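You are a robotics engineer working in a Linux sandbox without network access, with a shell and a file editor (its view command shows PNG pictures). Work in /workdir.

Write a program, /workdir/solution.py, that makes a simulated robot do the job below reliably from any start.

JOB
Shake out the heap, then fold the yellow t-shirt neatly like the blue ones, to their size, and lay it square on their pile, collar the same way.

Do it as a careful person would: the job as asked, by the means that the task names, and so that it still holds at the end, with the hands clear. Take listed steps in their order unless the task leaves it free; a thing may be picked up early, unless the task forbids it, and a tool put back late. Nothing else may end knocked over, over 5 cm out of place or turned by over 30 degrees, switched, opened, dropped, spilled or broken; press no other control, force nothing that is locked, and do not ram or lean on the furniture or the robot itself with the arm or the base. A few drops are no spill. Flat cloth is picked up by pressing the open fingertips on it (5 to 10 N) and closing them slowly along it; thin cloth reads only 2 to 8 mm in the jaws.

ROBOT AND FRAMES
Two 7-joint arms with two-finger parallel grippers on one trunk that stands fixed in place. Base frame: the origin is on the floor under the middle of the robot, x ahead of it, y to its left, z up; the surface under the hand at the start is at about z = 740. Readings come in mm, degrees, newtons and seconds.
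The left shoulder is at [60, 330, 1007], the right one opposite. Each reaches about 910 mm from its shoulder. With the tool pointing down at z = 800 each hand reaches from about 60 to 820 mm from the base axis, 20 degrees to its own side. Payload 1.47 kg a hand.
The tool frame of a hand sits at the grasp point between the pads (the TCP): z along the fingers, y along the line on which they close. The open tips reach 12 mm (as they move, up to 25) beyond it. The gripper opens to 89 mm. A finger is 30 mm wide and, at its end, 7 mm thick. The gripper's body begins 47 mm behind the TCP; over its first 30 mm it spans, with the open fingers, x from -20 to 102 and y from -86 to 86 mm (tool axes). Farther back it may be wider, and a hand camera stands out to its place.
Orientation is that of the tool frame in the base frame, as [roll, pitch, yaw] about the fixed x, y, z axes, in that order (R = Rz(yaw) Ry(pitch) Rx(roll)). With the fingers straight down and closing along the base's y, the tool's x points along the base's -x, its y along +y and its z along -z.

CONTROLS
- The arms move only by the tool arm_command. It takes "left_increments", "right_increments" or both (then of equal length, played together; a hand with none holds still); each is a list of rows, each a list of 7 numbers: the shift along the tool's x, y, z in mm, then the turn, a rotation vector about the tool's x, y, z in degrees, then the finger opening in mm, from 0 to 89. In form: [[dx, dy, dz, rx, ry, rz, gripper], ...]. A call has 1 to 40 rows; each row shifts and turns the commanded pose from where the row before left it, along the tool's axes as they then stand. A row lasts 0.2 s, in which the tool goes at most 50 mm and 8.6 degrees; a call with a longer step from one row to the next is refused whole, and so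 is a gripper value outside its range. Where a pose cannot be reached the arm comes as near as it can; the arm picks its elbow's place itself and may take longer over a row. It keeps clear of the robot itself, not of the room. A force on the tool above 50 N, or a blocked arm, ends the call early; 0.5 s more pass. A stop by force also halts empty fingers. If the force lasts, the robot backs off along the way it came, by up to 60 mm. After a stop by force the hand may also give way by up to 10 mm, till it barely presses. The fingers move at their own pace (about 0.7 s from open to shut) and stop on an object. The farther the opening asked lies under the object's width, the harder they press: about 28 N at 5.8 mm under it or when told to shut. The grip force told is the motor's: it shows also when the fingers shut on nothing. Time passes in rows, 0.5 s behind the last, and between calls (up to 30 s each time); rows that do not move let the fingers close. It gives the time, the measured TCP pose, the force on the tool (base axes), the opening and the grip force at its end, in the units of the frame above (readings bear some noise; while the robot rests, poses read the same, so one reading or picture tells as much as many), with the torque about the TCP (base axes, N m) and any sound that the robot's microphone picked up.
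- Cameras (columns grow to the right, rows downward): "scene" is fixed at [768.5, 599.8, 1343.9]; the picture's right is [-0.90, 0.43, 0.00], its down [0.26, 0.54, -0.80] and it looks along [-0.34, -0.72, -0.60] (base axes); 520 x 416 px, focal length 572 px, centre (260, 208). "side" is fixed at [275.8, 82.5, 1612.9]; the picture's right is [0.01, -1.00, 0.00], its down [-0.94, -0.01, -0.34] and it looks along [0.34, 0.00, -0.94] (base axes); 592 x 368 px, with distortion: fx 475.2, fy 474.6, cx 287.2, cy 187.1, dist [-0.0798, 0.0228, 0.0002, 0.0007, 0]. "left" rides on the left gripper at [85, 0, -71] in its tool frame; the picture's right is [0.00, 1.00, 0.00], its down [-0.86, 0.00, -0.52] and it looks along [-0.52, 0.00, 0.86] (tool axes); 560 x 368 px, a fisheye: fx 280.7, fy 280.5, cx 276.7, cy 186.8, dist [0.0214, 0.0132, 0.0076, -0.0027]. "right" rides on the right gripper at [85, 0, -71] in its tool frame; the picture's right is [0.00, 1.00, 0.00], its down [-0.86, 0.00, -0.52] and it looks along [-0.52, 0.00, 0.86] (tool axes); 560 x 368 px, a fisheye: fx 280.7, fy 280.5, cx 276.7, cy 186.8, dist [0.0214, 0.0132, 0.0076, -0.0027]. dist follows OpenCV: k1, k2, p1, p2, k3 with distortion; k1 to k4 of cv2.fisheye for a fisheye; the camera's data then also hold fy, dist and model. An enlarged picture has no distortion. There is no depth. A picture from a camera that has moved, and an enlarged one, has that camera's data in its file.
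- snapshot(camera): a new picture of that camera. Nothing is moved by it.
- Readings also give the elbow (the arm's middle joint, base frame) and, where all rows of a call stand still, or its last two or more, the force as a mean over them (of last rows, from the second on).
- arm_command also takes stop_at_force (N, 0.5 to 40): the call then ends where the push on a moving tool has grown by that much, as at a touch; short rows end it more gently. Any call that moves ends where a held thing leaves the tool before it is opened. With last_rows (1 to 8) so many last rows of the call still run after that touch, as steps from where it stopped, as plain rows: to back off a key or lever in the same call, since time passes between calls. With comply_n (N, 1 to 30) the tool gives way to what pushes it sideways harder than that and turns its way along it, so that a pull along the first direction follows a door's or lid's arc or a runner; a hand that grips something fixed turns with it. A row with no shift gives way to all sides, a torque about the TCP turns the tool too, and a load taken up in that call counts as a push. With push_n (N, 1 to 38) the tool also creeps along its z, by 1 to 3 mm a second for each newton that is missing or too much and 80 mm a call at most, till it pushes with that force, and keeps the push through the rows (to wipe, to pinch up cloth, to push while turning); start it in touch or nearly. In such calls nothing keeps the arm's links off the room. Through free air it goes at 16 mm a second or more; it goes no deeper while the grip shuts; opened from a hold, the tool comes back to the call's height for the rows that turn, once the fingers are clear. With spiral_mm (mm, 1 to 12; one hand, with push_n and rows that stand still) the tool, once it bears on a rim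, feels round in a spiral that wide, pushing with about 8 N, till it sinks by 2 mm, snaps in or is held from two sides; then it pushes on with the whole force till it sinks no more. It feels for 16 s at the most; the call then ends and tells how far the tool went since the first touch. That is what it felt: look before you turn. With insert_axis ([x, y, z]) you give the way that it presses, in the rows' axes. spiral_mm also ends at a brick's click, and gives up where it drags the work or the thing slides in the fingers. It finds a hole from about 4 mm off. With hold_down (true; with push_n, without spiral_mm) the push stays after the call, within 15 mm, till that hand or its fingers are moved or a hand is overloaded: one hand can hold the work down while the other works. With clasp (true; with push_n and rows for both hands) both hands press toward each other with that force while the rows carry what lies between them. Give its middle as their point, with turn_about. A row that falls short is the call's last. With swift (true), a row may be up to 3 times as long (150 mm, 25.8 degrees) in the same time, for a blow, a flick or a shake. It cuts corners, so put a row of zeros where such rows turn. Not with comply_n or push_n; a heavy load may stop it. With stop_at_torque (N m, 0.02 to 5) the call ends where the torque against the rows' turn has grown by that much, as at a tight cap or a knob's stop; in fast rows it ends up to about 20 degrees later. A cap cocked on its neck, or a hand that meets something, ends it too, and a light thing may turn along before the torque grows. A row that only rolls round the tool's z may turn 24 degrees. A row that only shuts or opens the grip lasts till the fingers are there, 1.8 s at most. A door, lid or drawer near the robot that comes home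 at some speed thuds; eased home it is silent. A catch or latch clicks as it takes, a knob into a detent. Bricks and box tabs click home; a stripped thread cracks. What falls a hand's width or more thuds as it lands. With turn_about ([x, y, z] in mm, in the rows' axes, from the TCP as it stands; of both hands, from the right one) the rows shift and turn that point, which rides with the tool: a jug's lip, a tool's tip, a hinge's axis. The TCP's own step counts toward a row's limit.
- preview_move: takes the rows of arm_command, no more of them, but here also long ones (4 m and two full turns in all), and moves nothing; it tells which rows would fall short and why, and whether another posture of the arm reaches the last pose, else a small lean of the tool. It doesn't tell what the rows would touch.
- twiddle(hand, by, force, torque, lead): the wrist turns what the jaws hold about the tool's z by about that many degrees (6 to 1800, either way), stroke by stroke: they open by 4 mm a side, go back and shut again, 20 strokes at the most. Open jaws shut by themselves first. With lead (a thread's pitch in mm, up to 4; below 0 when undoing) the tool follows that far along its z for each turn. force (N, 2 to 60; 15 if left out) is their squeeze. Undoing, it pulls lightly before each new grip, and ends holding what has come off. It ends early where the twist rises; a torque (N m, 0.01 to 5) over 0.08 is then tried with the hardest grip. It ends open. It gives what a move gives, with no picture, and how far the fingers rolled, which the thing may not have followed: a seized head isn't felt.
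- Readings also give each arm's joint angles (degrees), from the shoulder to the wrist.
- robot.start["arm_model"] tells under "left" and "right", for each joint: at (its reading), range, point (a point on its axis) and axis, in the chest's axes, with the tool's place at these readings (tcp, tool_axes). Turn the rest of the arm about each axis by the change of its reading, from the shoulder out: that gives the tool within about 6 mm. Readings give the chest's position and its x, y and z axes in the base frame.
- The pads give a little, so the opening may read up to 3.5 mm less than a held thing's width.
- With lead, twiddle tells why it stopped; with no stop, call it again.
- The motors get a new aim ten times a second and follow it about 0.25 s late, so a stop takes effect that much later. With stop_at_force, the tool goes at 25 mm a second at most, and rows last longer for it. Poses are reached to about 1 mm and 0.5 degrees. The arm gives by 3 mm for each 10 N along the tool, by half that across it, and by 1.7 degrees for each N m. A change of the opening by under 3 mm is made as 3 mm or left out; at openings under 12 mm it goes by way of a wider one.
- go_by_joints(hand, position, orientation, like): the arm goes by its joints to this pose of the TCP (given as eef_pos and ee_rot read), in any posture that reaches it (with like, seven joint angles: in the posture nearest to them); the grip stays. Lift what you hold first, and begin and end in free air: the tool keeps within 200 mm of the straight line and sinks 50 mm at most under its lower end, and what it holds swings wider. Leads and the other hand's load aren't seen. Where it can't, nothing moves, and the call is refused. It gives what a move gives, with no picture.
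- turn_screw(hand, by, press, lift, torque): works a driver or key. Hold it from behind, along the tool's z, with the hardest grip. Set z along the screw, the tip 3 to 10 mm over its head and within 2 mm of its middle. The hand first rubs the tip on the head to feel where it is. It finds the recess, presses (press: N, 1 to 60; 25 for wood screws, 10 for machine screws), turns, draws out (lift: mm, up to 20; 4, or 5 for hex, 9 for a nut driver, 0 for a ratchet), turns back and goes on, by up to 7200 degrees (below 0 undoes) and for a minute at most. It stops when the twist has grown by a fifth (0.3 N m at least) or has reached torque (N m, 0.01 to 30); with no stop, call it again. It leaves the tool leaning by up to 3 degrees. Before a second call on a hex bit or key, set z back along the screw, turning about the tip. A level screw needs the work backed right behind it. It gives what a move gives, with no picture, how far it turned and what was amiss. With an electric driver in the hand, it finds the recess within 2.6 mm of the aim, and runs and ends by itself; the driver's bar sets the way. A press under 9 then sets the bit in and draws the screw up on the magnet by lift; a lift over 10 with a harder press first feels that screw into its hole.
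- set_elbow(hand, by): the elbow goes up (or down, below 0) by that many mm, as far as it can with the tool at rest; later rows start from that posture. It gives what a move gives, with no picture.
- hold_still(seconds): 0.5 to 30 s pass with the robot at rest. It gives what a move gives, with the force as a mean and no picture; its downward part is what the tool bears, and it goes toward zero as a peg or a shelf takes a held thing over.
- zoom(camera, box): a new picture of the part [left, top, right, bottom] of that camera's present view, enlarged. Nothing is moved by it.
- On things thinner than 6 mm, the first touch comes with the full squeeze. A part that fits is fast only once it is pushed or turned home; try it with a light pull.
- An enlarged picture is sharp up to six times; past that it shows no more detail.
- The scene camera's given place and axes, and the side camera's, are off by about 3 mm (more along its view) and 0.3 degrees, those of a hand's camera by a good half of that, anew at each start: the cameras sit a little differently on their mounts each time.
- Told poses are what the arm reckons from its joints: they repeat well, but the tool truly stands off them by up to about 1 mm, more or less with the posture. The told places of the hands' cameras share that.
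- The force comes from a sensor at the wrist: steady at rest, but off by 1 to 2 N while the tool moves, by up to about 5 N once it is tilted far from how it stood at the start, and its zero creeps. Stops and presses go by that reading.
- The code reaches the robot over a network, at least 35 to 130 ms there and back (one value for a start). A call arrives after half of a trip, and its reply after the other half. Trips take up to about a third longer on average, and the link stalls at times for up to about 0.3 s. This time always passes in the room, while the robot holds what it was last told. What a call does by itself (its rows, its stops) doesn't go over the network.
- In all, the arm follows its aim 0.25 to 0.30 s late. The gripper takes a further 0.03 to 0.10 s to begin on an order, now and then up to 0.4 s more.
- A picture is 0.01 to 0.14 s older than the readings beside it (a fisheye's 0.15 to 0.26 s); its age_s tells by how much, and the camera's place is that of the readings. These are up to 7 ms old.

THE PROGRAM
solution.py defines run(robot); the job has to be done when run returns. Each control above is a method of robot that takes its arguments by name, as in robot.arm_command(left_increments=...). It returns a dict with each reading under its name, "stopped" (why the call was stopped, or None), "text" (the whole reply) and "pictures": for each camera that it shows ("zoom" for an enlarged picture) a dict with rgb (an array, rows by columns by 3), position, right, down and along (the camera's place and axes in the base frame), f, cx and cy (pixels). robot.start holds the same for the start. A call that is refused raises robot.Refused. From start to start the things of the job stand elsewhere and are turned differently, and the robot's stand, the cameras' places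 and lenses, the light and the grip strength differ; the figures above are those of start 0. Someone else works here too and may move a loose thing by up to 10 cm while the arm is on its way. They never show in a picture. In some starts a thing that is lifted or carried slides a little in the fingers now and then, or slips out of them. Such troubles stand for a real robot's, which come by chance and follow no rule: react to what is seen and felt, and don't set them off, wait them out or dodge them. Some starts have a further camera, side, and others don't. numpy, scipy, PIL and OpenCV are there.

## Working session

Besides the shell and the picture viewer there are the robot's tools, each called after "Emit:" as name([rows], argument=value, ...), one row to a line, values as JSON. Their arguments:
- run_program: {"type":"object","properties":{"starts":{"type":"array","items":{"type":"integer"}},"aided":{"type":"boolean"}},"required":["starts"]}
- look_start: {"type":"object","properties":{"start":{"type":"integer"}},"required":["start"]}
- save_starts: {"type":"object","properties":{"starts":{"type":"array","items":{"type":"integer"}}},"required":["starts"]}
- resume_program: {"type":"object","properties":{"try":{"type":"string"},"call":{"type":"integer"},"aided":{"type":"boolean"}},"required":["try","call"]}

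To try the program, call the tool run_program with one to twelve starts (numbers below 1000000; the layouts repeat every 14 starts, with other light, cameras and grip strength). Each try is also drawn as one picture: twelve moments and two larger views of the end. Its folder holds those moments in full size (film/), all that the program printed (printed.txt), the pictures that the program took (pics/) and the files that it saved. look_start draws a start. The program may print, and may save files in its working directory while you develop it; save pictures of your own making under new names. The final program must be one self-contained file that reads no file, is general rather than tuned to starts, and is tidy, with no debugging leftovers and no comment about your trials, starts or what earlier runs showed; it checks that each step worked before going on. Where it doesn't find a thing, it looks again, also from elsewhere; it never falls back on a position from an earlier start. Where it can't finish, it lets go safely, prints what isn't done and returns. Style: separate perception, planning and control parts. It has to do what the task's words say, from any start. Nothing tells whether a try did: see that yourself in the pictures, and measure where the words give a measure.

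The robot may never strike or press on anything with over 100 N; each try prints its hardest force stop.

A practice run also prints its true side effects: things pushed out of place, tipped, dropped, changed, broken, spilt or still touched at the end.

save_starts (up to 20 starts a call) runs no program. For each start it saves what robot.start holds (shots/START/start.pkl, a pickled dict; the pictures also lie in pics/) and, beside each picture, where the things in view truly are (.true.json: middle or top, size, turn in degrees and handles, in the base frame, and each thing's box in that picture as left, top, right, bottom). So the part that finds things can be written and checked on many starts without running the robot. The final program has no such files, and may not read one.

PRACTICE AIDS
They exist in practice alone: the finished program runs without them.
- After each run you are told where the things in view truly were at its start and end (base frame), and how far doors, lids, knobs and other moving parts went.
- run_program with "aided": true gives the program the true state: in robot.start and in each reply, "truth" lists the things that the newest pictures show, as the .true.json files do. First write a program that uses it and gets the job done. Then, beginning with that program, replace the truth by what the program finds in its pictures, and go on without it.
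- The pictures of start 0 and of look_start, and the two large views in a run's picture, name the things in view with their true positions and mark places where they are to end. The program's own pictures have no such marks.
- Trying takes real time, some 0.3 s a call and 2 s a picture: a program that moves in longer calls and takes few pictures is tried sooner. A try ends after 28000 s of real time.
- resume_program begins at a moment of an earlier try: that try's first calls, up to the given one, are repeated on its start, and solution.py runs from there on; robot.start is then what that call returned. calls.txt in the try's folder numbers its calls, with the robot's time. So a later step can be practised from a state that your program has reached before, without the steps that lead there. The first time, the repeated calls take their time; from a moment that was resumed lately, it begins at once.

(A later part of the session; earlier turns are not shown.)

```bash
cd /workdir; cat src/d_control.py src/e_moves.py
```

```text
# ---------------------------------------------------------------------------------------------
# Control
# ---------------------------------------------------------------------------------------------

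class Arms:
    """Moves of both hands, given as poses in the base frame."""

    def __init__(self, robot):
        self.robot = robot
        self.reading = robot.start
        robot.start.update(D.model(robot.start))  # dbg
        self.chains = {hand: Chain(robot.start, hand) for hand in HANDS}
        self.grip = {hand: OPEN for hand in HANDS}
        self.aim = {}  # the poses last asked for, which the readings lag behind
        self.grip = {h: 0.0 if robot.start[h + "_finger_gap"] < 15 else min(OPEN, robot.start[h + "_finger_gap"]) for h in HANDS}  # dbg

    def axes(self, hand):
        return Rotation.from_euler("xyz", self.reading[hand + "_ee_rot"], degrees=True).as_matrix()

    def position(self, hand):
        return np.array(self.reading[hand + "_eef_pos"], float)

    def tip(self, hand):
        return self.position(hand) + TIP * self.axes(hand)[:, 2]

    def force(self, hand):
        return np.array(self.reading[hand + "_wrist_force"], float)

    def gap(self, hand):
        return self.reading[hand + "_finger_gap"]

    def pose(self, hand):
        if hand in self.aim:
            return self.aim[hand]
        axes, position = self.axes(hand), self.position(hand)
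        lean = unit(axes[:2, 2]) * np.degrees(np.arccos(np.clip(-axes[2, 2], -1, 1)))
        yaw = heading((orientation(0, lean) * [1, -1, -1]).T @ axes[:, 0])
        by_wrist = bearing(hand, position) + SIDE[hand] * self.reading[hand + "_joint angles"][6]
        return Pose(position, by_wrist + wrap(yaw - by_wrist), lean, self.grip[hand])

    def foresee(self, hand, goals):
        return self.chains[hand].foresee(np.array(self.reading[hand + "_joint angles"], float), self.pose(hand), goals)

    def path(self, legs, step=48.0, turn=8.3):
        """Both hands' poses, row by row, through the legs; a leg reads {hand: pose}, and may give its "rows"."""
        rows = {hand: [self.pose(hand)] for hand in HANDS}
        for leg in legs:
            ends = {hand: (rows[hand][-1], leg.get(hand, rows[hand][-1])) for hand in HANDS}
            count = max(leg.get("rows") or 1, *(between(*end, step, turn) for end in ends.values()))
            for hand, end in ends.items():
                rows[hand] += steps(*end, count)
        return rows

    def move(self, legs, step=48.0, turn=8.3, **options):
        """Goes through the legs; raises Setback if a hand is stopped or falls short."""
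        rows = {hand: poses for hand, poses in self.path(legs, step, turn).items() if any(hand in leg for leg in legs)}
        increments = {}
        for hand, poses in rows.items():
            axes = [orientation(pose.yaw, pose.lean) for pose in poses]
            increments[hand] = [[*map(float, axes[i].T @ (poses[i + 1].position - poses[i].position)),
                                 *map(float, Rotation.from_matrix(axes[i].T @ axes[i + 1]).as_rotvec(degrees=True)),
                                 float(poses[i + 1].grip)] for i in range(len(poses) - 1)]
        for first in range(0, len(next(iter(increments.values()))), 40):
            part = {hand: increments[hand][first:first + 40] for hand in increments}
            self.reading = self.robot.arm_command(**{hand + "_increments": part[hand] for hand in part}, **options)
            self.grip.update({hand: part[hand][-1][6] for hand in part})
            if self.reading["stopped"]:
                break
        self.aim = {}
        D.moved(self, rows, options)  # dbg
        miss = max(np.linalg.norm(poses[-1].position - self.position(hand)) for hand, poses in rows.items())
        if self.reading["stopped"] or miss > 22:
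            raise Setback(self.reading["stopped"] or "a hand fell short")
        if "push_n" not in options and "out of reach" not in self.reading["text"]:
            self.aim = {hand: poses[-1] for hand, poses in rows.items()}

    def follow(self, routes, rows=(), **options):
        """Moves along {hand: poses}, the hands in step; `rows` gives the least number of rows to each pose."""
        legs = [dict(zip(routes, poses)) for poses in zip(*routes.values())]
        for leg, count in zip(legs, rows):
            leg["rows"] = count
        self.move(legs, **options)

    def travel(self, goals, settle=False):
        """A quick move through free air: both hands at once, or in turn where they would meet."""
        ways = [[goals]]
        for hand in goals:
            rest = {other: pose for other, pose in goals.items() if other != hand}
            ways += [[{hand: goals[hand]}, rest], [{hand: parked(hand)}, rest, {hand: goals[hand]}]]

        def rank(legs):
            rows = self.path(legs, 110.0, 20.0)
            gap = clearance(*(np.array([balls(hand, pose) for pose in rows[hand][1:]]) for hand in HANDS))
            return len(rows["left"]) + max(0, 25 - gap)
        self.move([leg for leg in min(ways, key=rank) if leg] + [{}] * settle, 110.0, 20.0, swift=True)

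    def withdraw(self, goals):
        """Takes empty hands up to these poses, and brings the arms back to an easy posture."""
        waiting = sorted(goals, key=lambda hand: -self.position(hand)[0])
        for hand in waiting * 2:
            goal = goals[hand]
            if hand in waiting:
                turn = Rotation.from_matrix(orientation(goal.yaw, goal.lean)).as_euler("xyz", degrees=True)
                try:
                    self.reading = self.robot.go_by_joints(hand=hand, position=goal.position.tolist(),
                                                           orientation=turn.tolist(), like=easy_posture(hand, goal))
                    self.aim = {}
                    D.moved(self, {hand: [goal]}, {"joints": 1})  # dbg
                    waiting.remove(hand)
                except self.robot.Refused as why:
                    D.log("REFUSED", hand, str(why)[:300])  # dbg
                    continue
        self.travel(goals, settle=True)

    def feel(self, hand, goal):
        """Goes slowly toward a pose; tells whether the hand touched something on its way."""
        try:
            self.move([{hand: goal}], stop_at_force=5)
        except Setback:
            if not self.reading["stopped"]:
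                raise
        return bool(self.reading["stopped"])

    def descend(self, plans):
        """From the plans' hovering poses to their touching poses, the last part slowly."""
        self.follow({hand: [plan.touch._replace(position=plan.touch.position + rise * unit(plan.hover.position - plan.touch.position))
                            for rise in (22, 8, 0)] for hand, plan in plans.items()})

    def pinch(self, plans):
        """Presses the open fingertips on the cloth and closes them along it."""
        self.travel({hand: plan.hover for hand, plan in plans.items()})
        self.descend(plans)
        D.plans(plans)  # dbg
        self.close({hand: plan.grasp for hand, plan in plans.items()})

    def close(self, grasps):
        routes = {}
        for hand, grasp in grasps.items():
            pose = self.pose(hand)
            routes[hand] = [pose._replace(position=pose.position + share * closing_shift(grasp), grip=(1 - share) * grasp.opening)
                            for share in np.linspace(0, 1, 8)]
        self.follow(routes, push_n=7)
        self.check_hold(grasps)

    def check_hold(self, hands):
        for hand in hands:
            if self.gap(hand) < 0.8:
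                raise Setback(f"the {hand} hand holds no cloth")

    def gripper_parts(self, hand):
        """Corner points of boxes round the fingers and the palm, which hide part of the hand's picture."""
        half = self.gap(hand) / 2
        boxes = [((-18, 18), (s * (half - 3), s * (half + 16)), (-40, 27 - half / 3.6)) for s in (1, -1)]
        boxes += [((-20, 20), (s * (half - 12), s * 95), (-70, -22)) for s in (1, -1)]
        boxes += [((-25, 25), (-70, 70), (-75, -48))]
        return [self.position(hand) + np.array(np.meshgrid(*box)).reshape(3, -1).T @ self.axes(hand).T for box in boxes]

    def view(self, hand):
        return View(self.robot.snapshot(camera=hand)["pictures"][hand], self.gripper_parts(hand))

    def survey(self, y):
        """A chart of the table from both hands' cameras, held to either side of y."""
        self.withdraw({hand: looking(hand, above((565, y + 133 * SIDE[hand]), 550), -70.0 * SIDE[hand]) for hand in HANDS})
        return Chart([self.view(hand) for hand in HANDS])

    def look_down(self, hand, place, height=430.0):
        yaw = bearing(hand, place)
        self.withdraw({hand: looking(hand, above(place + 20 * toward(yaw), height), yaw)})
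        view = self.view(hand)
        D.zoom(self, hand, view, place)  # dbg
        return view


# ---------------------------------------------------------------------------------------------
# Control: the handling of cloth
# ---------------------------------------------------------------------------------------------

def pinch_tip(arms, hand, chart, mask, away_from, sharpness):
    """Pinches a sharp corner of the cloth that lies far from a place; returns the hand, which is chosen if None."""
    found = tips(chart, mask) if mask is not None else []
    if not found:
        raise Setback("no corner of the shirt shows")
    tip = max(found, key=lambda tip: np.linalg.norm(tip.point - away_from) - sharpness * tip.bluntness)
    D.chart(chart, "tip", [t.point for t in found], [[tip.point, tip.point + 40 * tip.inward]], mask)  # dbg
    if hand is None:
        hand = "left" if tip.point[1] > away_from[1] else "right"
        arms.travel({OTHER[hand]: parked(OTHER[hand])})
    plan = one_handed(hand, tip_grasps(tip), lift_routes, arms.foresee)[hand]
    arms.pinch({hand: plan._replace(hover=raised(plan.hover, 50))})
    return hand


def hand_over(arms, hand, lane):
    """Lets the cloth hang from this hand, trails it over the lane, and pinches its tail with the other."""
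    side, tip, yaw = SIDE[hand], arms.tip(hand), arms.pose(hand).yaw
    top = above(lane.world([-side * 260, 115]), 485)
    arms.follow({hand: [reaching(hand, tip + [0, 0, 150], yaw),
                        reaching(hand, above((tip + top)[:2] / 2, 455), -70.0 * side),
                        reaching(hand, top, -70.0 * side),
                        reaching(hand, above(lane.world([side * 270, 120]), 85), -70.0 * side)]})
    arms.check_hold([hand])
    other = OTHER[hand]
    arms.withdraw({other: looking(other, above(lane.world([-side * 130, 125]), 490), 80.0 * side)})
    chart = Chart([arms.view(other)])
    return pinch_tip(arms, other, chart, chart.shirt(), arms.position(hand)[:2], 150)


def stretch(arms, lane, yaws, station, span, step, most, force):
    """Draws the hands apart till the cloth between them is just taut; returns their span."""
    def tension(span):
        arms.move([{hand: holding(hand, lane, yaws[hand], span, *station[:3]) for hand in HANDS}])
        arms.check_hold(HANDS)
        return (arms.force("right") - arms.force("left"))[:2] @ across(lane.up) / 2
    slack, gain = tension(span), 0.0
    while span < most and gain < force:
        span += step if gain < force / 3 else step / 2
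        gain = tension(span) - slack
    D.log("stretched", span, gain, slack)  # dbg
    return span - min(30, 9 * max(0, gain - force))


def shake(arms, lane):
    swings = [{hand: arms.pose(hand)._replace(position=arms.pose(hand).position + np.append(along * lane.up, rise)) for hand in HANDS}
              for along, rise in ((22, -10), (-55, 25), (60, -25), (-55, 25), (22, -10), (0, 0))]
    arms.move(swings + [{"rows": 2}], 148.0, 25.0, swift=True)
    arms.check_hold(HANDS)


def lay(arms, routes, stations):
    """From the first station on: swings the cloth down onto the table and lets it go."""
    rows = [station[3] for station in stations[1:]]
    arms.follow({hand: routes[hand][1:-3] for hand in HANDS}, rows, step=148.0, turn=25.0, swift=True)
    arms.check_hold(HANDS)
    arms.follow({hand: routes[hand][-3:] for hand in HANDS})


def shake_out(arms, lane, chart, mask):
    """Works along the cloth to two of its far corners, shakes it by them and throws it out on the lane."""
    first = pinch_tip(arms, None, chart, mask, chart.xy[mask].mean(axis=0), 250)
    second = hand_over(arms, first, lane)
    arms.move([{first: arms.pose(first)._replace(grip=OPEN)}])
    arms.travel({first: parked(first)})
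    hand_over(arms, second, lane)
    line = arms.tip("left") - arms.tip("right")
    yaws = {hand: arms.pose(hand).yaw + wrap(heading(across(lane.up)) - heading(line)) for hand in HANDS}
    stations = fling(325, 70)
    arms.move([{hand: reaching(hand, arms.tip(hand) + [0, 0, 140], arms.pose(hand).yaw) for hand in HANDS}])
    span = stretch(arms, lane, yaws, stations[0], np.linalg.norm(line) - 30, 50, 640, 1.5)
    routes = {hand: laying(hand, lane, yaws[hand], span, stations) for hand in HANDS}
    arms.follow({hand: routes[hand][:1] for hand in HANDS})
    shake(arms, lane)
    lay(arms, routes, stations)


def spread(arms, lane, plans, stations, force):
    """Lifts the shirt by one of its ends, draws that end taut and lays the shirt down flat."""
    arms.pinch(plans)
    arms.follow({hand: plans[hand].route[:3] for hand in HANDS})
    yaws = {hand: plans[hand].route[2].yaw for hand in HANDS}
    span = np.linalg.norm(plans["left"].grasp.point - plans["right"].grasp.point)
    wider = stretch(arms, lane, yaws, stations[0], span - 5, 22, span + 45, force) - span
    routes = {hand: [pose._replace(position=pose.position + np.append(SIDE[hand] * wider / 2 * across(lane.up), 0))
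                     for pose in plans[hand].route[2:]] for hand in HANDS}
    arms.follow({hand: routes[hand][:1] for hand in HANDS})
    lay(arms, routes, stations)


def tuck(arms, plans):
    arms.pinch(plans)
    for part in (slice(0, 2), slice(2, -3), slice(-3, None)):
        arms.check_hold(plans)
        arms.follow({hand: plans[hand].route[part] for hand in HANDS}, step=30.0)


def slide(arms, hand, poses):
    """Presses the open fingers on what lies under the first pose, and takes it along through the others."""
    arms.travel({hand: raised(poses[0], 70)})
    arms.follow({hand: [raised(poses[0], rise) for rise in (24, 9, 1)]})
    arms.move([{hand: arms.pose(hand), "rows": 4}], push_n=6)
    sunk = arms.position(hand)[2] - poses[0].position[2]
    arms.follow({hand: [raised(pose, sunk) for pose in poses[1:]]}, step=25.0, turn=6.0, push_n=6)
    opened = arms.pose(hand)._replace(grip=OPEN)
    arms.follow({hand: [raised(opened, 6), raised(opened, 80)]})


def pat(arms, hand, poses):
    """Presses the fingertips down into each of these poses in turn."""
    arms.travel({hand: raised(poses[0], 90)})
    arms.follow({hand: [raised(pose, rise) for pose in poses for rise in (48, 0, 0, 48)]}, rows=[2, 2, 1, 2] * len(poses))
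    arms.move([{hand: raised(poses[-1], 110)}])


def shove(arms, hand, hover, down, pushed, clear):
    """Sets the fingers down beside a board and pushes it; gives up if they come down on something."""
    arms.travel({hand: hover}, settle=True)
    touched = arms.feel(hand, down)
    rise = arms.position(hand)[2] - down.position[2] + 1.5 if touched else 0.0
    if rise > 4.5:
        arms.move([{hand: hover}])
        return
    contact = down._replace(position=down.position + 24 * unit(pushed.position - down.position))
    arms.follow({hand: [raised(contact, rise), raised(pushed, rise)]}, rows=[3], step=14.0)
    arms.follow({hand: [clear, raised(clear, 110)]})


def fetch(arms, hand, place, lane):
    """Picks the shirt up by its middle, at whatever height it lies, and heaps it on the lane."""
    yaw, opening = bearing(hand, place), 70.0
    down = standing(hand, place, 0.0, yaw, opening)
    arms.travel({hand: raised(down, 150)}, settle=True)
    arms.feel(hand, down)
    arms.close({hand: Grasp(place, across(toward(yaw)), opening, 0.0, 0.0, 0.0)})
    goal = lane.world([0, 200])
    arms.follow({hand: [reaching(hand, above(point, height), yaw) for point, height in ((place, 430), (goal, 430), (goal, 90))]})
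    arms.check_hold([hand])
    arms.move([{hand: arms.pose(hand)._replace(grip=OPEN), "rows": 3}, {hand: raised(arms.pose(hand), 150)._replace(grip=OPEN)}])


def let_go(arms, lane):
    """Lowers over the lane whatever still hangs in the hands, opens them and lifts them clear."""
    for _ in range(2):
        try:
            poses = {hand: arms.pose(hand) for hand in HANDS}
            high = [hand for hand in HANDS if arms.grip[hand] == 0 and arms.tip(hand)[2] > TABLE_Z + 200]
            if high:
                middle = np.mean([arms.tip(hand)[:2] for hand in high], axis=0)
                places = {hand: arms.tip(hand)[:2] - middle + lane.world([0, 220]) for hand in high}
                for height in (max(arms.tip(hand)[2] for hand in high) - TABLE_Z, 110):
                    arms.move([{hand: reaching(hand, above(places[hand], height), poses[hand].yaw) for hand in high}])
        except Setback:
            continue
        break
    opened = {hand: arms.pose(hand)._replace(grip=max(40.0, arms.grip[hand])) for hand in HANDS}
    try:
        arms.move([{**opened, "rows": 3},
                   {hand: raised(pose, max(0, TABLE_Z + 180 - pose.position[2])) for hand, pose in opened.items()}])
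    except Setback as trouble:
        print(f"the hands did not come clear: {trouble}")
```

```bash
cd /workdir; cat src/f_job.py src/z_debug.py dev/v6.py dev/b.sh
```

```text
# ---------------------------------------------------------------------------------------------
# The job
# ---------------------------------------------------------------------------------------------

TIME_LIMIT = 1500.0
BOARD_HEIGHT = 8.0


class Job:
    """The steps in their order; each looks first, and checks what came of it."""

    def __init__(self, arms):
        self.arms = arms
        self.slack = 0.0  # by so many mm the checks relax as tries fail
        self.holds = []
        self.home = None  # where the board belongs, while it is away
        chart, blue = self.search(Chart.blue, 100.0)
        self.near_edge, right_edge = chart.table_corner()
        self.hand = "left" if chart.xy[blue][:, 1].mean() > 0 else "right"  # the hand on the pile's side
        view = arms.look_down(self.hand, chart.xy[blue].mean(axis=0))
        self.height = self.feel_height(self.pile_in(view, 50.0).top.frame.origin)
        self.pile = self.pile_in(view, self.height)
        self.lane = choose_lane(self.near_edge, right_edge, self.pile.board)
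        D.log("SITE", self.near_edge, right_edge, self.lane.origin, "height", self.height)  # dbg

    def search(self, find, y):
        """(chart, mask) of a thing, which is looked for from several places."""
        for offset in (0, 220, -150):
            chart = self.arms.survey(y + offset)
            mask = find(chart)
            if mask is not None:
                return chart, mask
        raise Setback("a shirt is nowhere to be seen")

    def find_shirt(self):
        return self.search(Chart.shirt, self.lane.origin[1])

    def pile_in(self, view, height):
        chart, base = Chart([view], height - 16), Chart([view], BOARD_HEIGHT)
        blue = chart.blue()
        board = None if blue is None else base.board(chart.xy[blue].mean(axis=0), self.near_edge)
        if board is None:
            raise Setback("the pile is not to be seen")
        top = folded_box(chart, blue)
        pile = Pile(top, box_of(base, board, top.frame.up))
        D.boxes(base, "pile", *pile)  # dbg
        return pile

    def look_at_pile(self, place):
        for _ in range(3):
            self.pile = self.pile_in(self.arms.look_down(self.hand, place), self.height)
            if np.linalg.norm(self.pile.top.frame.origin - place) < 35:
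                break
            place = self.pile.top.frame.origin

    def feel_height(self, place):
        pose = standing(self.hand, place, 0.0, bearing(self.hand, place), 0.0)
        self.arms.travel({self.hand: raised(pose, 110)}, settle=True)
        if not self.arms.feel(self.hand, pose):
            raise Setback("the pile is not to be felt")
        height = self.arms.position(self.hand)[2] - pose.position[2]
        self.arms.move([{self.hand: raised(pose, height + 80)}])
        return height

    def out_of_time(self):
        return self.arms.reading["t"] > X.get("limit", TIME_LIMIT)

    def attempt(self, action, *arguments):
        """Does a move; if that fails, the hands let go, and the next look tells how things stand."""
        try:
            action(self.arms, *arguments)
            return True
        except Setback as trouble:
            print(f"setback: {trouble}")
            D.log("SETBACK", trouble)  # dbg
            let_go(self.arms, self.lane)
            return False

    def bring_to_lane(self, place):
        hand = "left" if place[1] > 0 else "right"
        self.arms.travel({OTHER[hand]: parked(OTHER[hand])})
        chart = Chart([self.arms.look_down(hand, place)], 30.0)
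        mask = chart.shirt()
        self.attempt(fetch, hand, place if mask is None else chart.heart(mask), self.lane)
        self.holds.append("other")

    def lay_flat(self):
        """Shakes the shirt out and spreads it till it lies smooth, front up; returns its match."""
        collar = None
        while not self.out_of_time():
            chart, mask = self.find_shirt()
            u, v = self.lane.local(chart.heart(mask))
            if abs(u) > 230 or v > 400:
                self.bring_to_lane(chart.heart(mask))
                continue
            if self.home:
                self.put_board_back()
                continue
            match = Match(chart, mask, pattern_of(), about=collar)
            D.match(match, "laid")  # dbg
            hold = next_hold(match, self.holds, self.slack) if "shake" in self.holds else "shake"
            if hold is None:
                self.holds.append("other")
                return match
            if hold == "shake":
                collar, done = None, self.attempt(shake_out, self.lane, chart, mask)
            else:
                plans, stations, collar = spread_plan(match, hold, self.lane, self.arms.foresee)
                done = self.attempt(spread, self.lane, plans, stations, 0.9 if hold == "hem" else 0.6)
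            self.holds.append(hold if done else "other")
            collar = collar if done else None
        raise Setback("the shirt does not come to lie flat")

    def fold_sides(self, match):
        """Tucks both sides under; the first fold takes the shirt along so that the second is before the robot."""
        at, folded = self.pile.top.width / 2, []
        offsets = {side: abs(match.frame.world((side * at, LENGTH / 2))[1]) for side in (1, -1)}
        first = min(offsets, key=offsets.get)
        for side, beyond in ((first, np.clip(offsets[-first] - 95, 32, 70)), (-first, 4.0)):
            for _ in range(2):
                self.attempt(tuck, side_plan(match, side, at, beyond, self.arms.foresee))
                chart, mask = self.find_shirt()
                after = Match(chart, mask, pattern_of([*folded, side], at), match.frame.shifted((side * beyond, 0)))
                D.match(after, "side")  # dbg
                D.log("SIDE", after.merit, [after.stray(s, at) for s in [*folded, side]], "creased", after.creased())  # dbg
                if after.merit > 0.5 and max(after.stray(s, at) for s in [*folded, side]) < 15 + self.slack:
                    break
                before, match = match, Match(chart, mask, match.pattern, match.frame)
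                if match.merit < before.merit - 0.1:
                    raise Setback("a side's fold came out crooked")
            else:
                raise Setback("a side does not fold")
            match = after
            folded.append(side)
        return match

    def fold_in_half(self, strip):
        for _ in range(2):
            self.attempt(tuck, half_plan(strip.frame, self.pile.top, self.arms.foresee))
            chart, mask = self.find_shirt()
            packet = box_of(chart, mask, strip.frame.up)
            if packet.length < 0.9 * LENGTH:
                break
            strip = Match(chart, mask, strip.pattern, strip.frame)
        return packet

    def look_at_packet(self, frame, slack, height=0.0):
        """(box, view) of the folded shirt near this frame; raises Setback unless it is neat."""
        view = self.arms.look_down(self.hand, frame.origin, 430.0 + height)
        chart = Chart([view], height + 14)
        mask = chart.shirt()
        if mask is None:
            raise Setback("the folded shirt is not where it should be")
        packet = box_of(chart, mask, frame.up)
        D.boxes(chart, "packet", packet)  # dbg
        found = flaws(chart, mask, packet, self.pile.top, slack)
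        if found and not X["lenient"]:
            raise Setback("the shirt is not neat: " + ", ".join(found))
        D.log("FLAWS", found)  # dbg
        return packet, view

    def bring_to_stage(self, packet):
        """Slides the folded shirt behind the pile, which is pulled nearer if need be."""
        arms, hand = self.arms, self.hand
        arms.travel({OTHER[hand]: parked(OTHER[hand])})
        packet = self.look_at_packet(packet.frame, self.slack)[0]
        self.look_at_pile(self.pile.top.frame.origin)
        for _ in range(8):
            way = way_to_stage(self.pile, packet)
            pull = pull_needed(hand, self.pile.board, way, self.near_edge) if len(way) > 1 else 0.0
            D.log("WAY", [[*f.origin, heading(f.up)] for f in way], "pull", pull)  # dbg
            if staged(self.pile, packet):
                return packet
            if pull > 15:
                self.home = self.home or self.pile.board
                self.attempt(shove, hand, *shove_poses(hand, self.pile.board, -pull))
                self.look_at_pile(self.pile.top.frame.world((0, -pull)))
            else:
                self.attempt(slide, hand, slide_poses(hand, packet.frame, way, 11.0, arms.foresee))
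                packet = self.look_at_packet(way[-1], self.slack + 3)[0]
        raise Setback("the folded shirt does not come behind the pile")

    def draw_onto_pile(self, packet):
        """Draws the shirt onto the pile; before laying it down, looks how far the top shirt has come along."""
        arms, hand, top = self.arms, self.hand, self.pile.top
        plans = one_handed(hand, fold_grasps(packet), stack_routes(packet, top, self.height), arms.foresee)
        route = plans[hand].route
        arms.pinch(plans)
        arms.follow({hand: route[:5]}, step=35.0)
        arms.move([{hand: route[4]}])
        arms.check_hold([hand])
        chart = Chart([arms.view(hand)], self.height - 8)
        end = near_end(chart, top)
        slid = 0.0 if end is None else float(np.clip(end + top.length / 2, -60, 15))
        D.boxes(chart, "onto", top)  # dbg
        D.log("SLID", end, slid)  # dbg
        route = [pose._replace(position=pose.position + np.append(slid * top.frame.up, 0)) for pose in route[5:]]
        arms.follow({hand: route[:-3]}, step=25.0)
        arms.follow({hand: route[-3:]}, step=30.0)
        return slid

    def put_board_back(self, beyond=0.0):
        """Pushes the board to its old place, or so much farther along its axis."""
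        goal, board = self.home.frame.world((0, beyond)), self.pile.board
        for _ in range(4):
            chart = Chart([self.arms.look_down(self.hand, board.frame.origin)], BOARD_HEIGHT)
            mask = chart.board(board.frame.origin, self.near_edge)
            board = board if mask is None else box_of(chart, mask, board.frame.up)
            D.boxes(chart, "board", board)  # dbg
            miss = board.frame.local(goal)[1]
            if abs(miss) < 14:
                self.home = None
                break
            self.attempt(shove, self.hand, *shove_poses(self.hand, board, miss))
            board = board._replace(frame=board.frame.shifted((0, miss)))
        moved = board.frame.origin - self.pile.board.frame.origin
        self.pile = Pile(self.pile.top._replace(frame=Frame(self.pile.top.frame.origin + moved, board.frame.up)), board)
        if self.home:
            raise Setback("the board does not go back to its place")

    def check_stack(self):
        packet, view = self.look_at_packet(self.pile.top.frame, 8.0, self.height)
        shows, turn = uncovered(Chart([view], self.height - 10), packet), packet.frame.turn_to(self.pile.top.frame)
        D.log("STACK", "uncovered", shows, "turn", turn, "off", self.pile.top.frame.local(packet.frame.origin))  # dbg
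        D.peek(self.arms, packet.frame.origin)  # dbg
        if (shows > 22 + self.slack or abs(turn) > 12 + self.slack) and not X["lenient"]:
            raise Setback("the shirt does not lie square on the pile")

    def fold_and_stack(self):
        packet = self.fold_in_half(self.fold_sides(self.lay_flat()))
        slid = self.draw_onto_pile(self.bring_to_stage(packet))
        self.pile = self.pile._replace(top=self.pile.top._replace(frame=self.pile.top.frame.shifted((0, slid))))
        self.attempt(pat, self.hand, pat_poses(self.hand, self.pile.top, self.height))
        self.home = self.home or self.pile.board
        self.put_board_back(-slid / 2)
        self.check_stack()

    def do(self):
        """Returns None when the job is done, else what stands in its way."""
        while True:
            try:
                self.fold_and_stack()
                return None
            except Setback as trouble:
                print(f"setback: {trouble}")
                D.log("SETBACK", trouble)  # dbg
                let_go(self.arms, self.lane)
                self.slack = min(self.slack + 1.5, 6.0)
                if self.out_of_time():
                    if self.home:
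                        self.put_board_back()
                    return trouble


def run(robot):
    arms = Arms(robot)
    D.arms = arms  # dbg
    try:
        job = Job(arms)
        X.update(D.variant(job))  # dbg
        trouble = job.do()
        AFTER(job)  # dbg
        arms.travel({hand: parked(hand) for hand in HANDS})
    except Setback as last:
        trouble = last
    print("The yellow t-shirt lies folded on the pile." if trouble is None else
          f"Not done: the yellow t-shirt is not neatly on the pile ({trouble}).")

import time, json, pickle
X = {}
class D:
    T0 = time.time(); n = 0; arms = None; calls = 0
    @classmethod
    def log(c, *a):
        t = c.arms.reading["t"] if c.arms else 0
        def f(x):
            if isinstance(x, (np.ndarray, list, tuple)):
                return "[" + ",".join(f(v) for v in x) + "]"
            if isinstance(x, dict):
                return "{" + " ".join(f"{k}:{f(v)}" for k, v in x.items()) + "}"
            if isinstance(x, (float, np.floating)):
                return f"{x:.0f}" if abs(x) >= 20 else f"{x:.2f}".rstrip("0").rstrip(".")
            return str(x)
        with open("log.txt", "a") as o:
            o.write(f"{t:6.1f} {time.time() - c.T0:5.0f}s " + " ".join(f(x) for x in a) + "\n")
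    @classmethod
    def truth(c):
        th = c.arms.reading.get("truth") or []
        th = th["things"] if isinstance(th, dict) else th
        for t in th:
            if "yellow" in t["name"]:
                return t
    seen_blue = None
    @classmethod
    def blues(c):
        th = c.arms.reading.get("truth") or []
        th = th["things"] if isinstance(th, dict) else th
        b = [[*t["centre"][:2], t["yaw"] + 90] for t in sorted(th, key=lambda t: -t["centre"][2]) if "blue" in t["name"] or "board" in t["name"]]
        if b and b != c.seen_blue:
            c.seen_blue = b
            return ["BLUE", b]
        return []
    @classmethod
    def moved(c, arms, rows, options):
        c.arms = arms
        out = []; bad = False
        for h in rows:
            p = arms.pose(h)
            err = np.linalg.norm(rows[h][-1].position - p.position)
            bad |= err > 12
            out += [h[0].upper(), p.position, "y", round(p.yaw), "l", np.round(p.lean).astype(int), "g", arms.gap(h), "F", arms.force(h)] + (["ERR", err] if err > 5 else [])
        t = c.truth()
        c.log("  mv", len(next(iter(rows.values()))) - 1, "".join(k[0] for k in options), *out, arms.reading["stopped"] or "", *(["|", t["own_corners"], t["neck"], t["lies_open"], t["top_z"], "C", [p[:2] for p in t["corners"]]] if t else []), *c.blues())
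        with open("joints.txt", "a") as o:
            o.write(json.dumps([arms.reading["t"]] + [arms.reading[h + k] for h in HANDS for k in ("_eef_pos", "_ee_rot", "_elbow", "_joint angles")]) + "\n")
        std = ("left_", "right_", "chest", "t:", "left joints", "right joints", "truth", "stops so far")
        extra = [l for l in arms.reading.get("text", "").split("\n") if l.strip() and not l.startswith(std)]
        if extra or bad:
            c.log("  tx", " | ".join(extra)[:500], *([arms.reading[h + k] for h in HANDS for k in ("_joint angles", "_elbow")] if bad else []))
    @classmethod
    def chart(c, chart, name, marks=(), lines=(), mask=None):
        im = np.clip(chart.rgb, 0, 255).astype(np.uint8)[:, :, ::-1].copy()
        px = lambda p: tuple(int(round(v)) for v in ((np.asarray(p[:2]) - chart.corner) / chart.step)[::-1])
        if mask is not None:
            cv2.drawContours(im, cv2.findContours(mask.astype(np.uint8), cv2.RETR_EXTERNAL, cv2.CHAIN_APPROX_NONE)[0], -1, (255, 0, 255), 1)
        for l in lines:
            cv2.polylines(im, [np.array([px(p) for p in l])], False, (255, 255, 0), 1)
        for m in marks:
            cv2.circle(im, px(m), 4, (0, 0, 255), 1)
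        im = im[::-1, ::-1].copy()
        c.n += 1
        cv2.putText(im, f"{c.n} {name} t={c.arms.reading['t'] if c.arms else 0}", (5, 16), 0, 0.55, (255, 255, 255), 1)
        cv2.imwrite(f"d{c.n:02d}_{name}.jpg", im)

    @classmethod
    def zoom(c, arms, hand, view, place, radius=190):
        pixels = view.project([above(place + radius * toward(a), z) for a in range(0, 360, 45) for z in (0, 70)])
        limit = np.array(view.rgb.shape[1::-1])
        box = [*np.clip(pixels.min(axis=0), 0, limit - 20), *np.clip(pixels.max(axis=0), 20, limit)]
        try:
            arms.robot.zoom(camera=hand, box=[int(v) for v in box])
        except arms.robot.Refused:
            pass
    @classmethod
    def match(c, match, name):
        c.chart(match.chart, name, [], [match.frame.world(np.vstack([match.pattern, match.pattern[:1]]))], match.mask)
    @classmethod
    def boxes(c, chart, name, *boxes):
        c.chart(chart, name, [], [np.vstack([b.corners(), b.corners()[:1]]) for b in boxes])
        c.log("BOX", name, *[[*b.frame.origin, heading(b.frame.up), b.width, b.length] for b in boxes])
    @classmethod
    def peek(c, arms, place):
        spot = place + np.array([-130, -430])
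        way = heading(place - spot)
        try:
            arms.withdraw({"right": reaching("right", above(spot, 230), way - 90, 17 * toward(way - 90) + 38 * toward(way), OPEN)})
            c.zoom(arms, "right", arms.view("right"), place)
        except Setback as e:
            c.log("peek", e)
    @classmethod
    def plans(c, plans):
        for h, p in plans.items():
            c.log("PLAN", h, "at", p.grasp.point, "closing", round(heading(p.grasp.closing)), "slant", p.grasp.slant, "open", p.grasp.opening, "yaw", round(p.shut.yaw), "lean", np.round(p.shut.lean).astype(int), "cost", p.cost, "end lean", np.round(p.route[-3].lean).astype(int) if len(p.route) > 2 else "")
    PILES = [(651,537),(610,383),(522,595),(589,570),(562,430),(624,468),(550,471),(570,446),(548,568),(600,553),(649,329),(629,478),(581,487),(605,380)]
    YAWS = [20,15,9,12,-26,-22,17,16,-5,13,28,11,11,5]
    @classmethod
    def variant(c, job):
        f = job.pile.top.frame
        n = int(np.argmin(np.linalg.norm(np.array(c.PILES) - f.origin, axis=1) + 3 * abs(np.array(c.YAWS) - heading(f.up))))
        v = VARIANT(n)
        c.log("layout", n, v)
        return v
    MODEL = {"arm_model": {"left": {"at": [112.67, -52.47, -84.51, 100.71, -52.23, 87.76, -145.37], "range": [[-175.0, 175.0], [-116.0, 118.0], [-175.0, 175.0], [-3.0, 181.0], [-175.0, 175.0], [-95.0, 178.0], [-175.0, 175.0]], "point": [[60.0, 330.0, 0.0], [60.0, 330.0, 0.0], [149.6, 544.4, 178.5], [196.6, 521.4, 182.5], [514.9, 377.0, 216.7], [514.9, 377.0, 216.7], [577.6, 334.1, 119.8]], "axis": [[0.0, 0.0, -1.0], [0.9227, -0.3854, 0.0], [-0.3056, -0.7317, -0.6092], [0.3221, 0.5227, -0.7894], [-0.8236, 0.5659, 0.0386], [0.5663, 0.8242, 0.0009], [-0.0009, -0.0005, 1.0]], "slides": [False, False, False, False, False, False, False],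 "tcp": [577.7, 334.1, -30.0], "tool_axes": [[-1.0, -0.0024, -0.0009], [-0.0024, 1.0, 0.0005], [0.0009, 0.0005, -1.0]]}, "right": {"at": [18.54, -0.33, 5.09, 116.4, 0.01, 63.84, -156.4], "range": [[-175.0, 175.0], [-116.0, 118.0], [-175.0, 175.0], [-3.0, 181.0], [-175.0, 175.0], [-95.0, 178.0], [-175.0, 175.0]], "point": [[60.0, -330.0, 0.0], [60.0, -330.0, 0.0], [58.4, -330.5, 293.0], [106.5, -309.5, 293.3], [419.6, -172.6, 212.4], [419.6, -172.6, 212.4], [489.3, -142.1, 115.5]], "axis": [[0.0, 0.0, 1.0], [-0.3179, 0.9481, 0.0], [-0.0055, -0.0018, 1.0], [-0.4008, 0.9162, -0.0005], [0.823, 0.3598, -0.4396], [-0.4008, 0.9162, -0.0004], [0.0015, 0.0002, -1.0]], "slides": [False, False, False, False, False, False, False], "tcp": [489.6, -142.1, -34.3], "tool_axes": [[-1.0, -0.0005, -0.0015], [-0.0005, 1.0, 0.0002], [0.0015, 0.0002, -1.0]]}}, "chest position": [-0.0, 0.1, 1007.1], "chest axes": [[1.0, 0.0004, 0.0], [-0.0004, 1.0, 0.0], [0.0, 0.0, 1.0]]}
    @classmethod
    def model(c, start):
        return {} if "arm_model" in start else c.MODEL


def VARIANT(n):
    kind = dict(flap=72, floor=22, trail=0.4) if n in (1, 3, 6, 9, 10, 11, 13) else dict(flap=66, floor=16, trail=0.8)
    return dict(kind, lenient=True, limit=400, fetch=n in (0, 1, 4, 6, 8, 9))


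def AFTER(job):
    if X["fetch"]:
        D.log("AFTER")
        chart, mask = job.find_shirt()
        D.chart(chart, "after", [chart.heart(mask)], [], mask)
        job.bring_to_lane(chart.heart(mask))
        chart, mask = job.find_shirt()
        D.chart(chart, "after", [chart.heart(mask)], [], mask)
        job.look_at_pile(job.pile.top.frame.origin)
#!/bin/sh
cd /workdir && python dev/build.py src/a_head.py src/b_camera.py src/b2_pattern.py src/b3_box.py src/c_plan.py src/d_control.py src/e_moves.py src/f_job.py "$@"
```

```bash
cd /workdir; ls runs | tail -30; for s in 28 29 31 32 33 34 35 36 37 38 40 41; do echo "== $s"; grep -E "layout|SIDE|INNER|NEAT|SLID|SETBACK|STACK|FLAWS" runs/023_start$s/log.txt | cut -c1-200; done
```

```text
020_start3
020_start5
020_start6
020_start7
020_start9
021_start14
021_start15
021_start17
021_start18
021_start19
021_start20
021_start21
021_start22
021_start23
021_start24
021_start26
021_start27
022_start3
023_start28
023_start29
023_start31
023_start32
023_start33
023_start34
023_start35
023_start36
023_start37
023_start38
023_start40
023_start41
== 28
  16.4    32s layout 0 {flap:66 floor:16 trail:0.8 lenient:True limit:400 fetch:True}
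 137.2  1306s INNER 159 88
 165.2  1443s SIDE 0.86 [7.16] creased 172
 165.2  1443s INNER 151 85
 189.5  1569s SIDE 0.62 [19.81,12.37] creased 2676
 189.5  1569s SETBACK a side's fold came out crooked
 401.9  3727s SETBACK the shirt does not come to lie flat
== 29
  16.4    32s layout 1 {flap:72 floor:22 trail:0.4 lenient:True limit:400 fetch:True}
 152.4  1400s INNER 159 87
 178.8  1552s SIDE 0.73 [5.32] creased 28
 178.8  1552s INNER 148 76
 207.0  1705s SIDE 0.78 [5.92,19.88] creased 12
 207.0  1705s SETBACK a side's fold came out crooked
 429.4  4111s SETBACK the shirt does not come to lie flat
== 31
  19.4    34s layout 3 {flap:72 floor:22 trail:0.4 lenient:True limit:400 fetch:False}
 190.5  1542s INNER 162 88
 216.3  1671s SIDE 0.74 [6.19] creased 24
 216.3  1671s INNER 145 73
 242.6  1796s SIDE 0.68 [18.71,8.98] creased 584
 242.6  1796s SETBACK a side's fold came out crooked
 464.5  4209s SETBACK the shirt does not come to lie flat
== 32
  15.5    30s layout 4 {flap:66 floor:16 trail:0.8 lenient:True limit:400 fetch:True}
 150.1  1370s INNER 157 89
 175.4  1506s SIDE 0.71 [8.74] creased 1728
 175.4  1506s INNER 154 88
 205.7  1659s SIDE 0.78 [10.07,10.17] creased 564
 234.4  1837s NEAT [541,10.17] -175 size 194 223 model 183 223 out 2.48 fill 0.95 collar [-0.54,104] creases 1368
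 234.4  1837s FLAWS []
 254.0  2044s NEAT [548,6.47] -31 size 191 226 model 182 222 out 4.12 fill 0.94 collar [3.26,105] creases 2656
 254.0  2044s FLAWS []
 266.0  2212s NEAT [836,300] -26 size 191 228 model 182 222 out 4.06 fill 0.95 collar [0.94,106] creases 3624
 266.0  2212s FLAWS []
 276.6  2327s SLID -110 1.49
 302.4  2619s NEAT [562,433] -24 size 199 222 model 182 222 out 8.3 fill 0.9 collar [7.8,104] creases 3352
 302.4  2619s FLAWS []
 302.4  2619s STACK uncovered 0 turn -2.83 off [0.83,-2.3]
== 33
  17.6    34s layout 5 {flap:66 floor:16 trail:0.8 lenient:True limit:400 fetch:False}
 156.0  1402s INNER 158 88
 182.6  1537s SIDE 0.62 [2.52] creased 40
 182.6  1537s INNER 135 75
 209.1  1669s SIDE 0.78 [10.47,8.23] creased 208
 243.4  1834s NEAT [588,-19.24] -0.82 size 200 228 model 183 221 out 10.44 fill 0.91 collar [8.64,105] creases 2804
 243.4  1834s FLAWS []
 276.3  2003s NEAT [830,389] -20 size 202 228 model 182 223 out 7.48 fill 0.91 collar [9.42,104] creases 3116
 276.3  2003s FLAWS []
 286.1  2131s SLID -115 -3.89
 327.0  2399s NEAT [625,472] -21 size 202 229 model 182 223 out 9.29 fill 0.9 collar [13.91,107] creases 3324
 327.0  2399s FLAWS []
 327.0  2399s STACK uncovered 0 turn -1.25 off [-1.5,-0.11]
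== 34
  16.7    32s layout 6 {flap:72 floor:22 trail:0.4 lenient:True limit:400 fetch:True}
 147.8  1300s INNER 159 87
 176.4  1428s SIDE 0.76 [5.86] creased 132
 176.4  1428s INNER 157 85
 202.3  1562s SIDE 0.81 [10.08,10.51] creased 128
 232.2  1784s NEAT [538,-22] -179 size 192 222 model 182 221 out 4.58 fill 0.92 collar [-5.89,101] creases 1596
 232.2  1784s FLAWS []
 253.5  2010s NEAT [538,-16.32] 22 size 194 223 model 182 221 out 3.8 fill 0.92 collar [-6.83,101] creases 2284
 253.5  2010s FLAWS []
 282.6  2230s NEAT [798,549] 18.38 size 193 225 model 182 221 out 3.88 fill 0.92 collar [-7.75,102] creases 2620
 282.6  2230s FLAWS []
 293.2  2352s SLID -114 -3.05
 334.0  2693s NEAT [542,476] 16.16 size 198 223 model 182 221 out 11.1 fill 0.9 collar [-7.18,104] creases 3008
 334.0  2693s FLAWS []
 334.0  2693s STACK uncovered 0 turn -0.14 off [1.52,1.07]
== 35
  15.8    31s layout 7 {flap:66 floor:16 trail:0.8 lenient:True limit:400 fetch:False}
 141.4  1298s INNER 155 89
 168.5  1432s SIDE 0.74 [5] creased 4
 168.5  1432s INNER 159 89
 196.8  1590s SIDE 0.85 [8.6,7.97] creased 148
 225.6  1844s NEAT [543,-11.85] 177 size 201 230 model 184 223 out 5.38 fill 0.93 collar [-1.51,107] creases 1192
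 225.6  1844s FLAWS []
 246.9  2052s NEAT [555,-11.64] 19.96 size 200 231 model 184 223 out 4.95 fill 0.93 collar [-1.38,105] creases 2360
 246.9  2052s FLAWS []
 274.7  2279s NEAT [812,510] 16.31 size 200 232 model 184 223 out 4.73 fill 0.94 collar [-5.39,109] creases 2704
 274.7  2279s FLAWS []
 285.0  2400s SLID -114 -2.65
 327.5  2731s NEAT [571,447] 13.8 size 203 231 model 184 223 out 5.66 fill 0.92 collar [-0.98,108] creases 2704
 327.5  2731s FLAWS []
 327.5  2731s STACK uncovered 0 turn -0.01 off [-0.63,-0.06]
== 36
  16.3    33s layout 8 {flap:66 floor:16 trail:0.8 lenient:True limit:400 fetch:True}
 121.4  1169s INNER 153 87
 149.3  1311s SIDE 0.77 [4.71] creased 736
 149.3  1311s INNER 143 77
 175.5  1454s SIDE 0.76 [15.99,7.95] creased 24
 175.5  1454s SETBACK a side's fold came out crooked
 378.4  3264s INNER 158 88
 404.9  3390s SIDE 0.64 [3.26] creased 20
 404.9  3390s INNER 140 75
 432.2  3528s SIDE 0.76 [11.94,9.81] creased 116
 469.3  3663s NEAT [578,21] -2.13 size 191 231 model 183 222 out 2.97 fill 0.94 collar [3.09,106] creases 1976
 469.3  3663s FLAWS []
 500.5  3790s NEAT [801,549] -4.65 size 192 229 model 182 222 out 4.02 fill 0.95 collar [8.19,107] creases 2260
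 500.5  3790s FLAWS []
 510.4  3955s SLID -113 -1.96
 553.7  4174s NEAT [540,570] -6.81 size 197 230 model 182 222 out 8.42 fill 0.9 collar [6.26,107] creases 2412
 553.7  4174s FLAWS []
 553.7  4174s STACK uncovered 0 turn 0.91 off [-3.58,0.35]
== 37
  16.0    33s layout 9 {flap:72 floor:22 trail:0.4 lenient:True limit:400 fetch:True}
 228.3  2081s INNER 158 86
 255.2  2228s SIDE 0.75 [5.78] creased 44
 255.2  2228s INNER 150 78
 282.3  2400s SIDE 0.68 [7.7,23] creased 776
 282.3  2400s SETBACK a side's fold came out crooked
 415.2  3595s SETBACK the shirt does not come to lie flat
== 38
  16.3    31s layout 10 {flap:72 floor:22 trail:0.4 lenient:True limit:400 fetch:False}
 156.3  1272s INNER 155 83
 180.9  1387s SIDE 0.69 [4.47] creased 468
 180.9  1387s INNER 136 69
 210.1  1548s SIDE 0.7 [9.34,14.37] creased 124
 243.6  1708s NEAT [594,-6.83] 3.8 size 204 227 model 183 220 out 14.17 fill 0.89 collar [-5.41,108] creases 3684
 243.6  1708s FLAWS [a part sticks out]
 258.4  1804s NEAT [605,-18.74] 24 size 206 227 model 182 221 out 15.02 fill 0.89 collar [-2.55,107] creases 2584
 258.4  1804s FLAWS [a part sticks out]
 291.7  1984s NEAT [783,390] 32 size 202 228 model 183 222 out 15.59 fill 0.89 collar [-3.34,107] creases 3484
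 291.7  1984s FLAWS [a part sticks out]
 301.7  2105s SLID -112 -1.15
 343.6  2367s NEAT [652,333] 27 size 206 230 model 183 222 out 6.9 fill 0.89 collar [4.93,110] creases 3004
 343.6  2367s FLAWS []
 343.6  2368s STACK uncovered 0 turn -1.09 off [3.75,7.08]
== 40
  16.0    33s layout 12 {flap:66 floor:16 trail:0.8 lenient:True limit:400 fetch:False}
 191.0  1549s INNER 153 87
 217.7  1673s SIDE 0.9 [6.61] creased 44
 217.7  1673s INNER 150 84
 245.6  1822s SIDE 0.82 [8.48,9.54] creased 1068
 280.2  2035s NEAT [585,11.85] -5.13 size 192 224 model 181 221 out 2.84 fill 0.94 collar [6.98,105] creases 2072
 280.2  2035s FLAWS []
 313.6  2246s NEAT [807,528] 10.45 size 193 225 model 181 221 out 3.37 fill 0.94 collar [4.63,105] creases 2596
 313.6  2246s FLAWS []
 323.7  2358s SLID -111 -0.9
 364.4  2662s NEAT [578,485] 7.11 size 195 221 model 181 221 out 6.92 fill 0.93 collar [0.67,107] creases 2160
 364.4  2662s FLAWS []
 364.4  2662s STACK uncovered 0 turn 2.02 off [-2.42,1.61]
== 41
  15.7    31s layout 13 {flap:72 floor:22 trail:0.4 lenient:True limit:400 fetch:False}
 156.4  1292s INNER 156 84
 182.4  1416s SIDE 0.71 [5.8] creased 60
 182.4  1416s INNER 135 70
 208.7  1549s SIDE 0.68 [6.14,34] creased 68
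 208.7  1549s SETBACK a side's fold came out crooked
 404.9  3255s INNER 156 84
 433.9  3387s SIDE 0.67 [4.26] creased 12
 433.9  3387s INNER 132 70
 458.5  3500s SIDE 0.64 [7.35,31] creased 76
 458.5  3500s SETBACK a side's fold came out crooked
```

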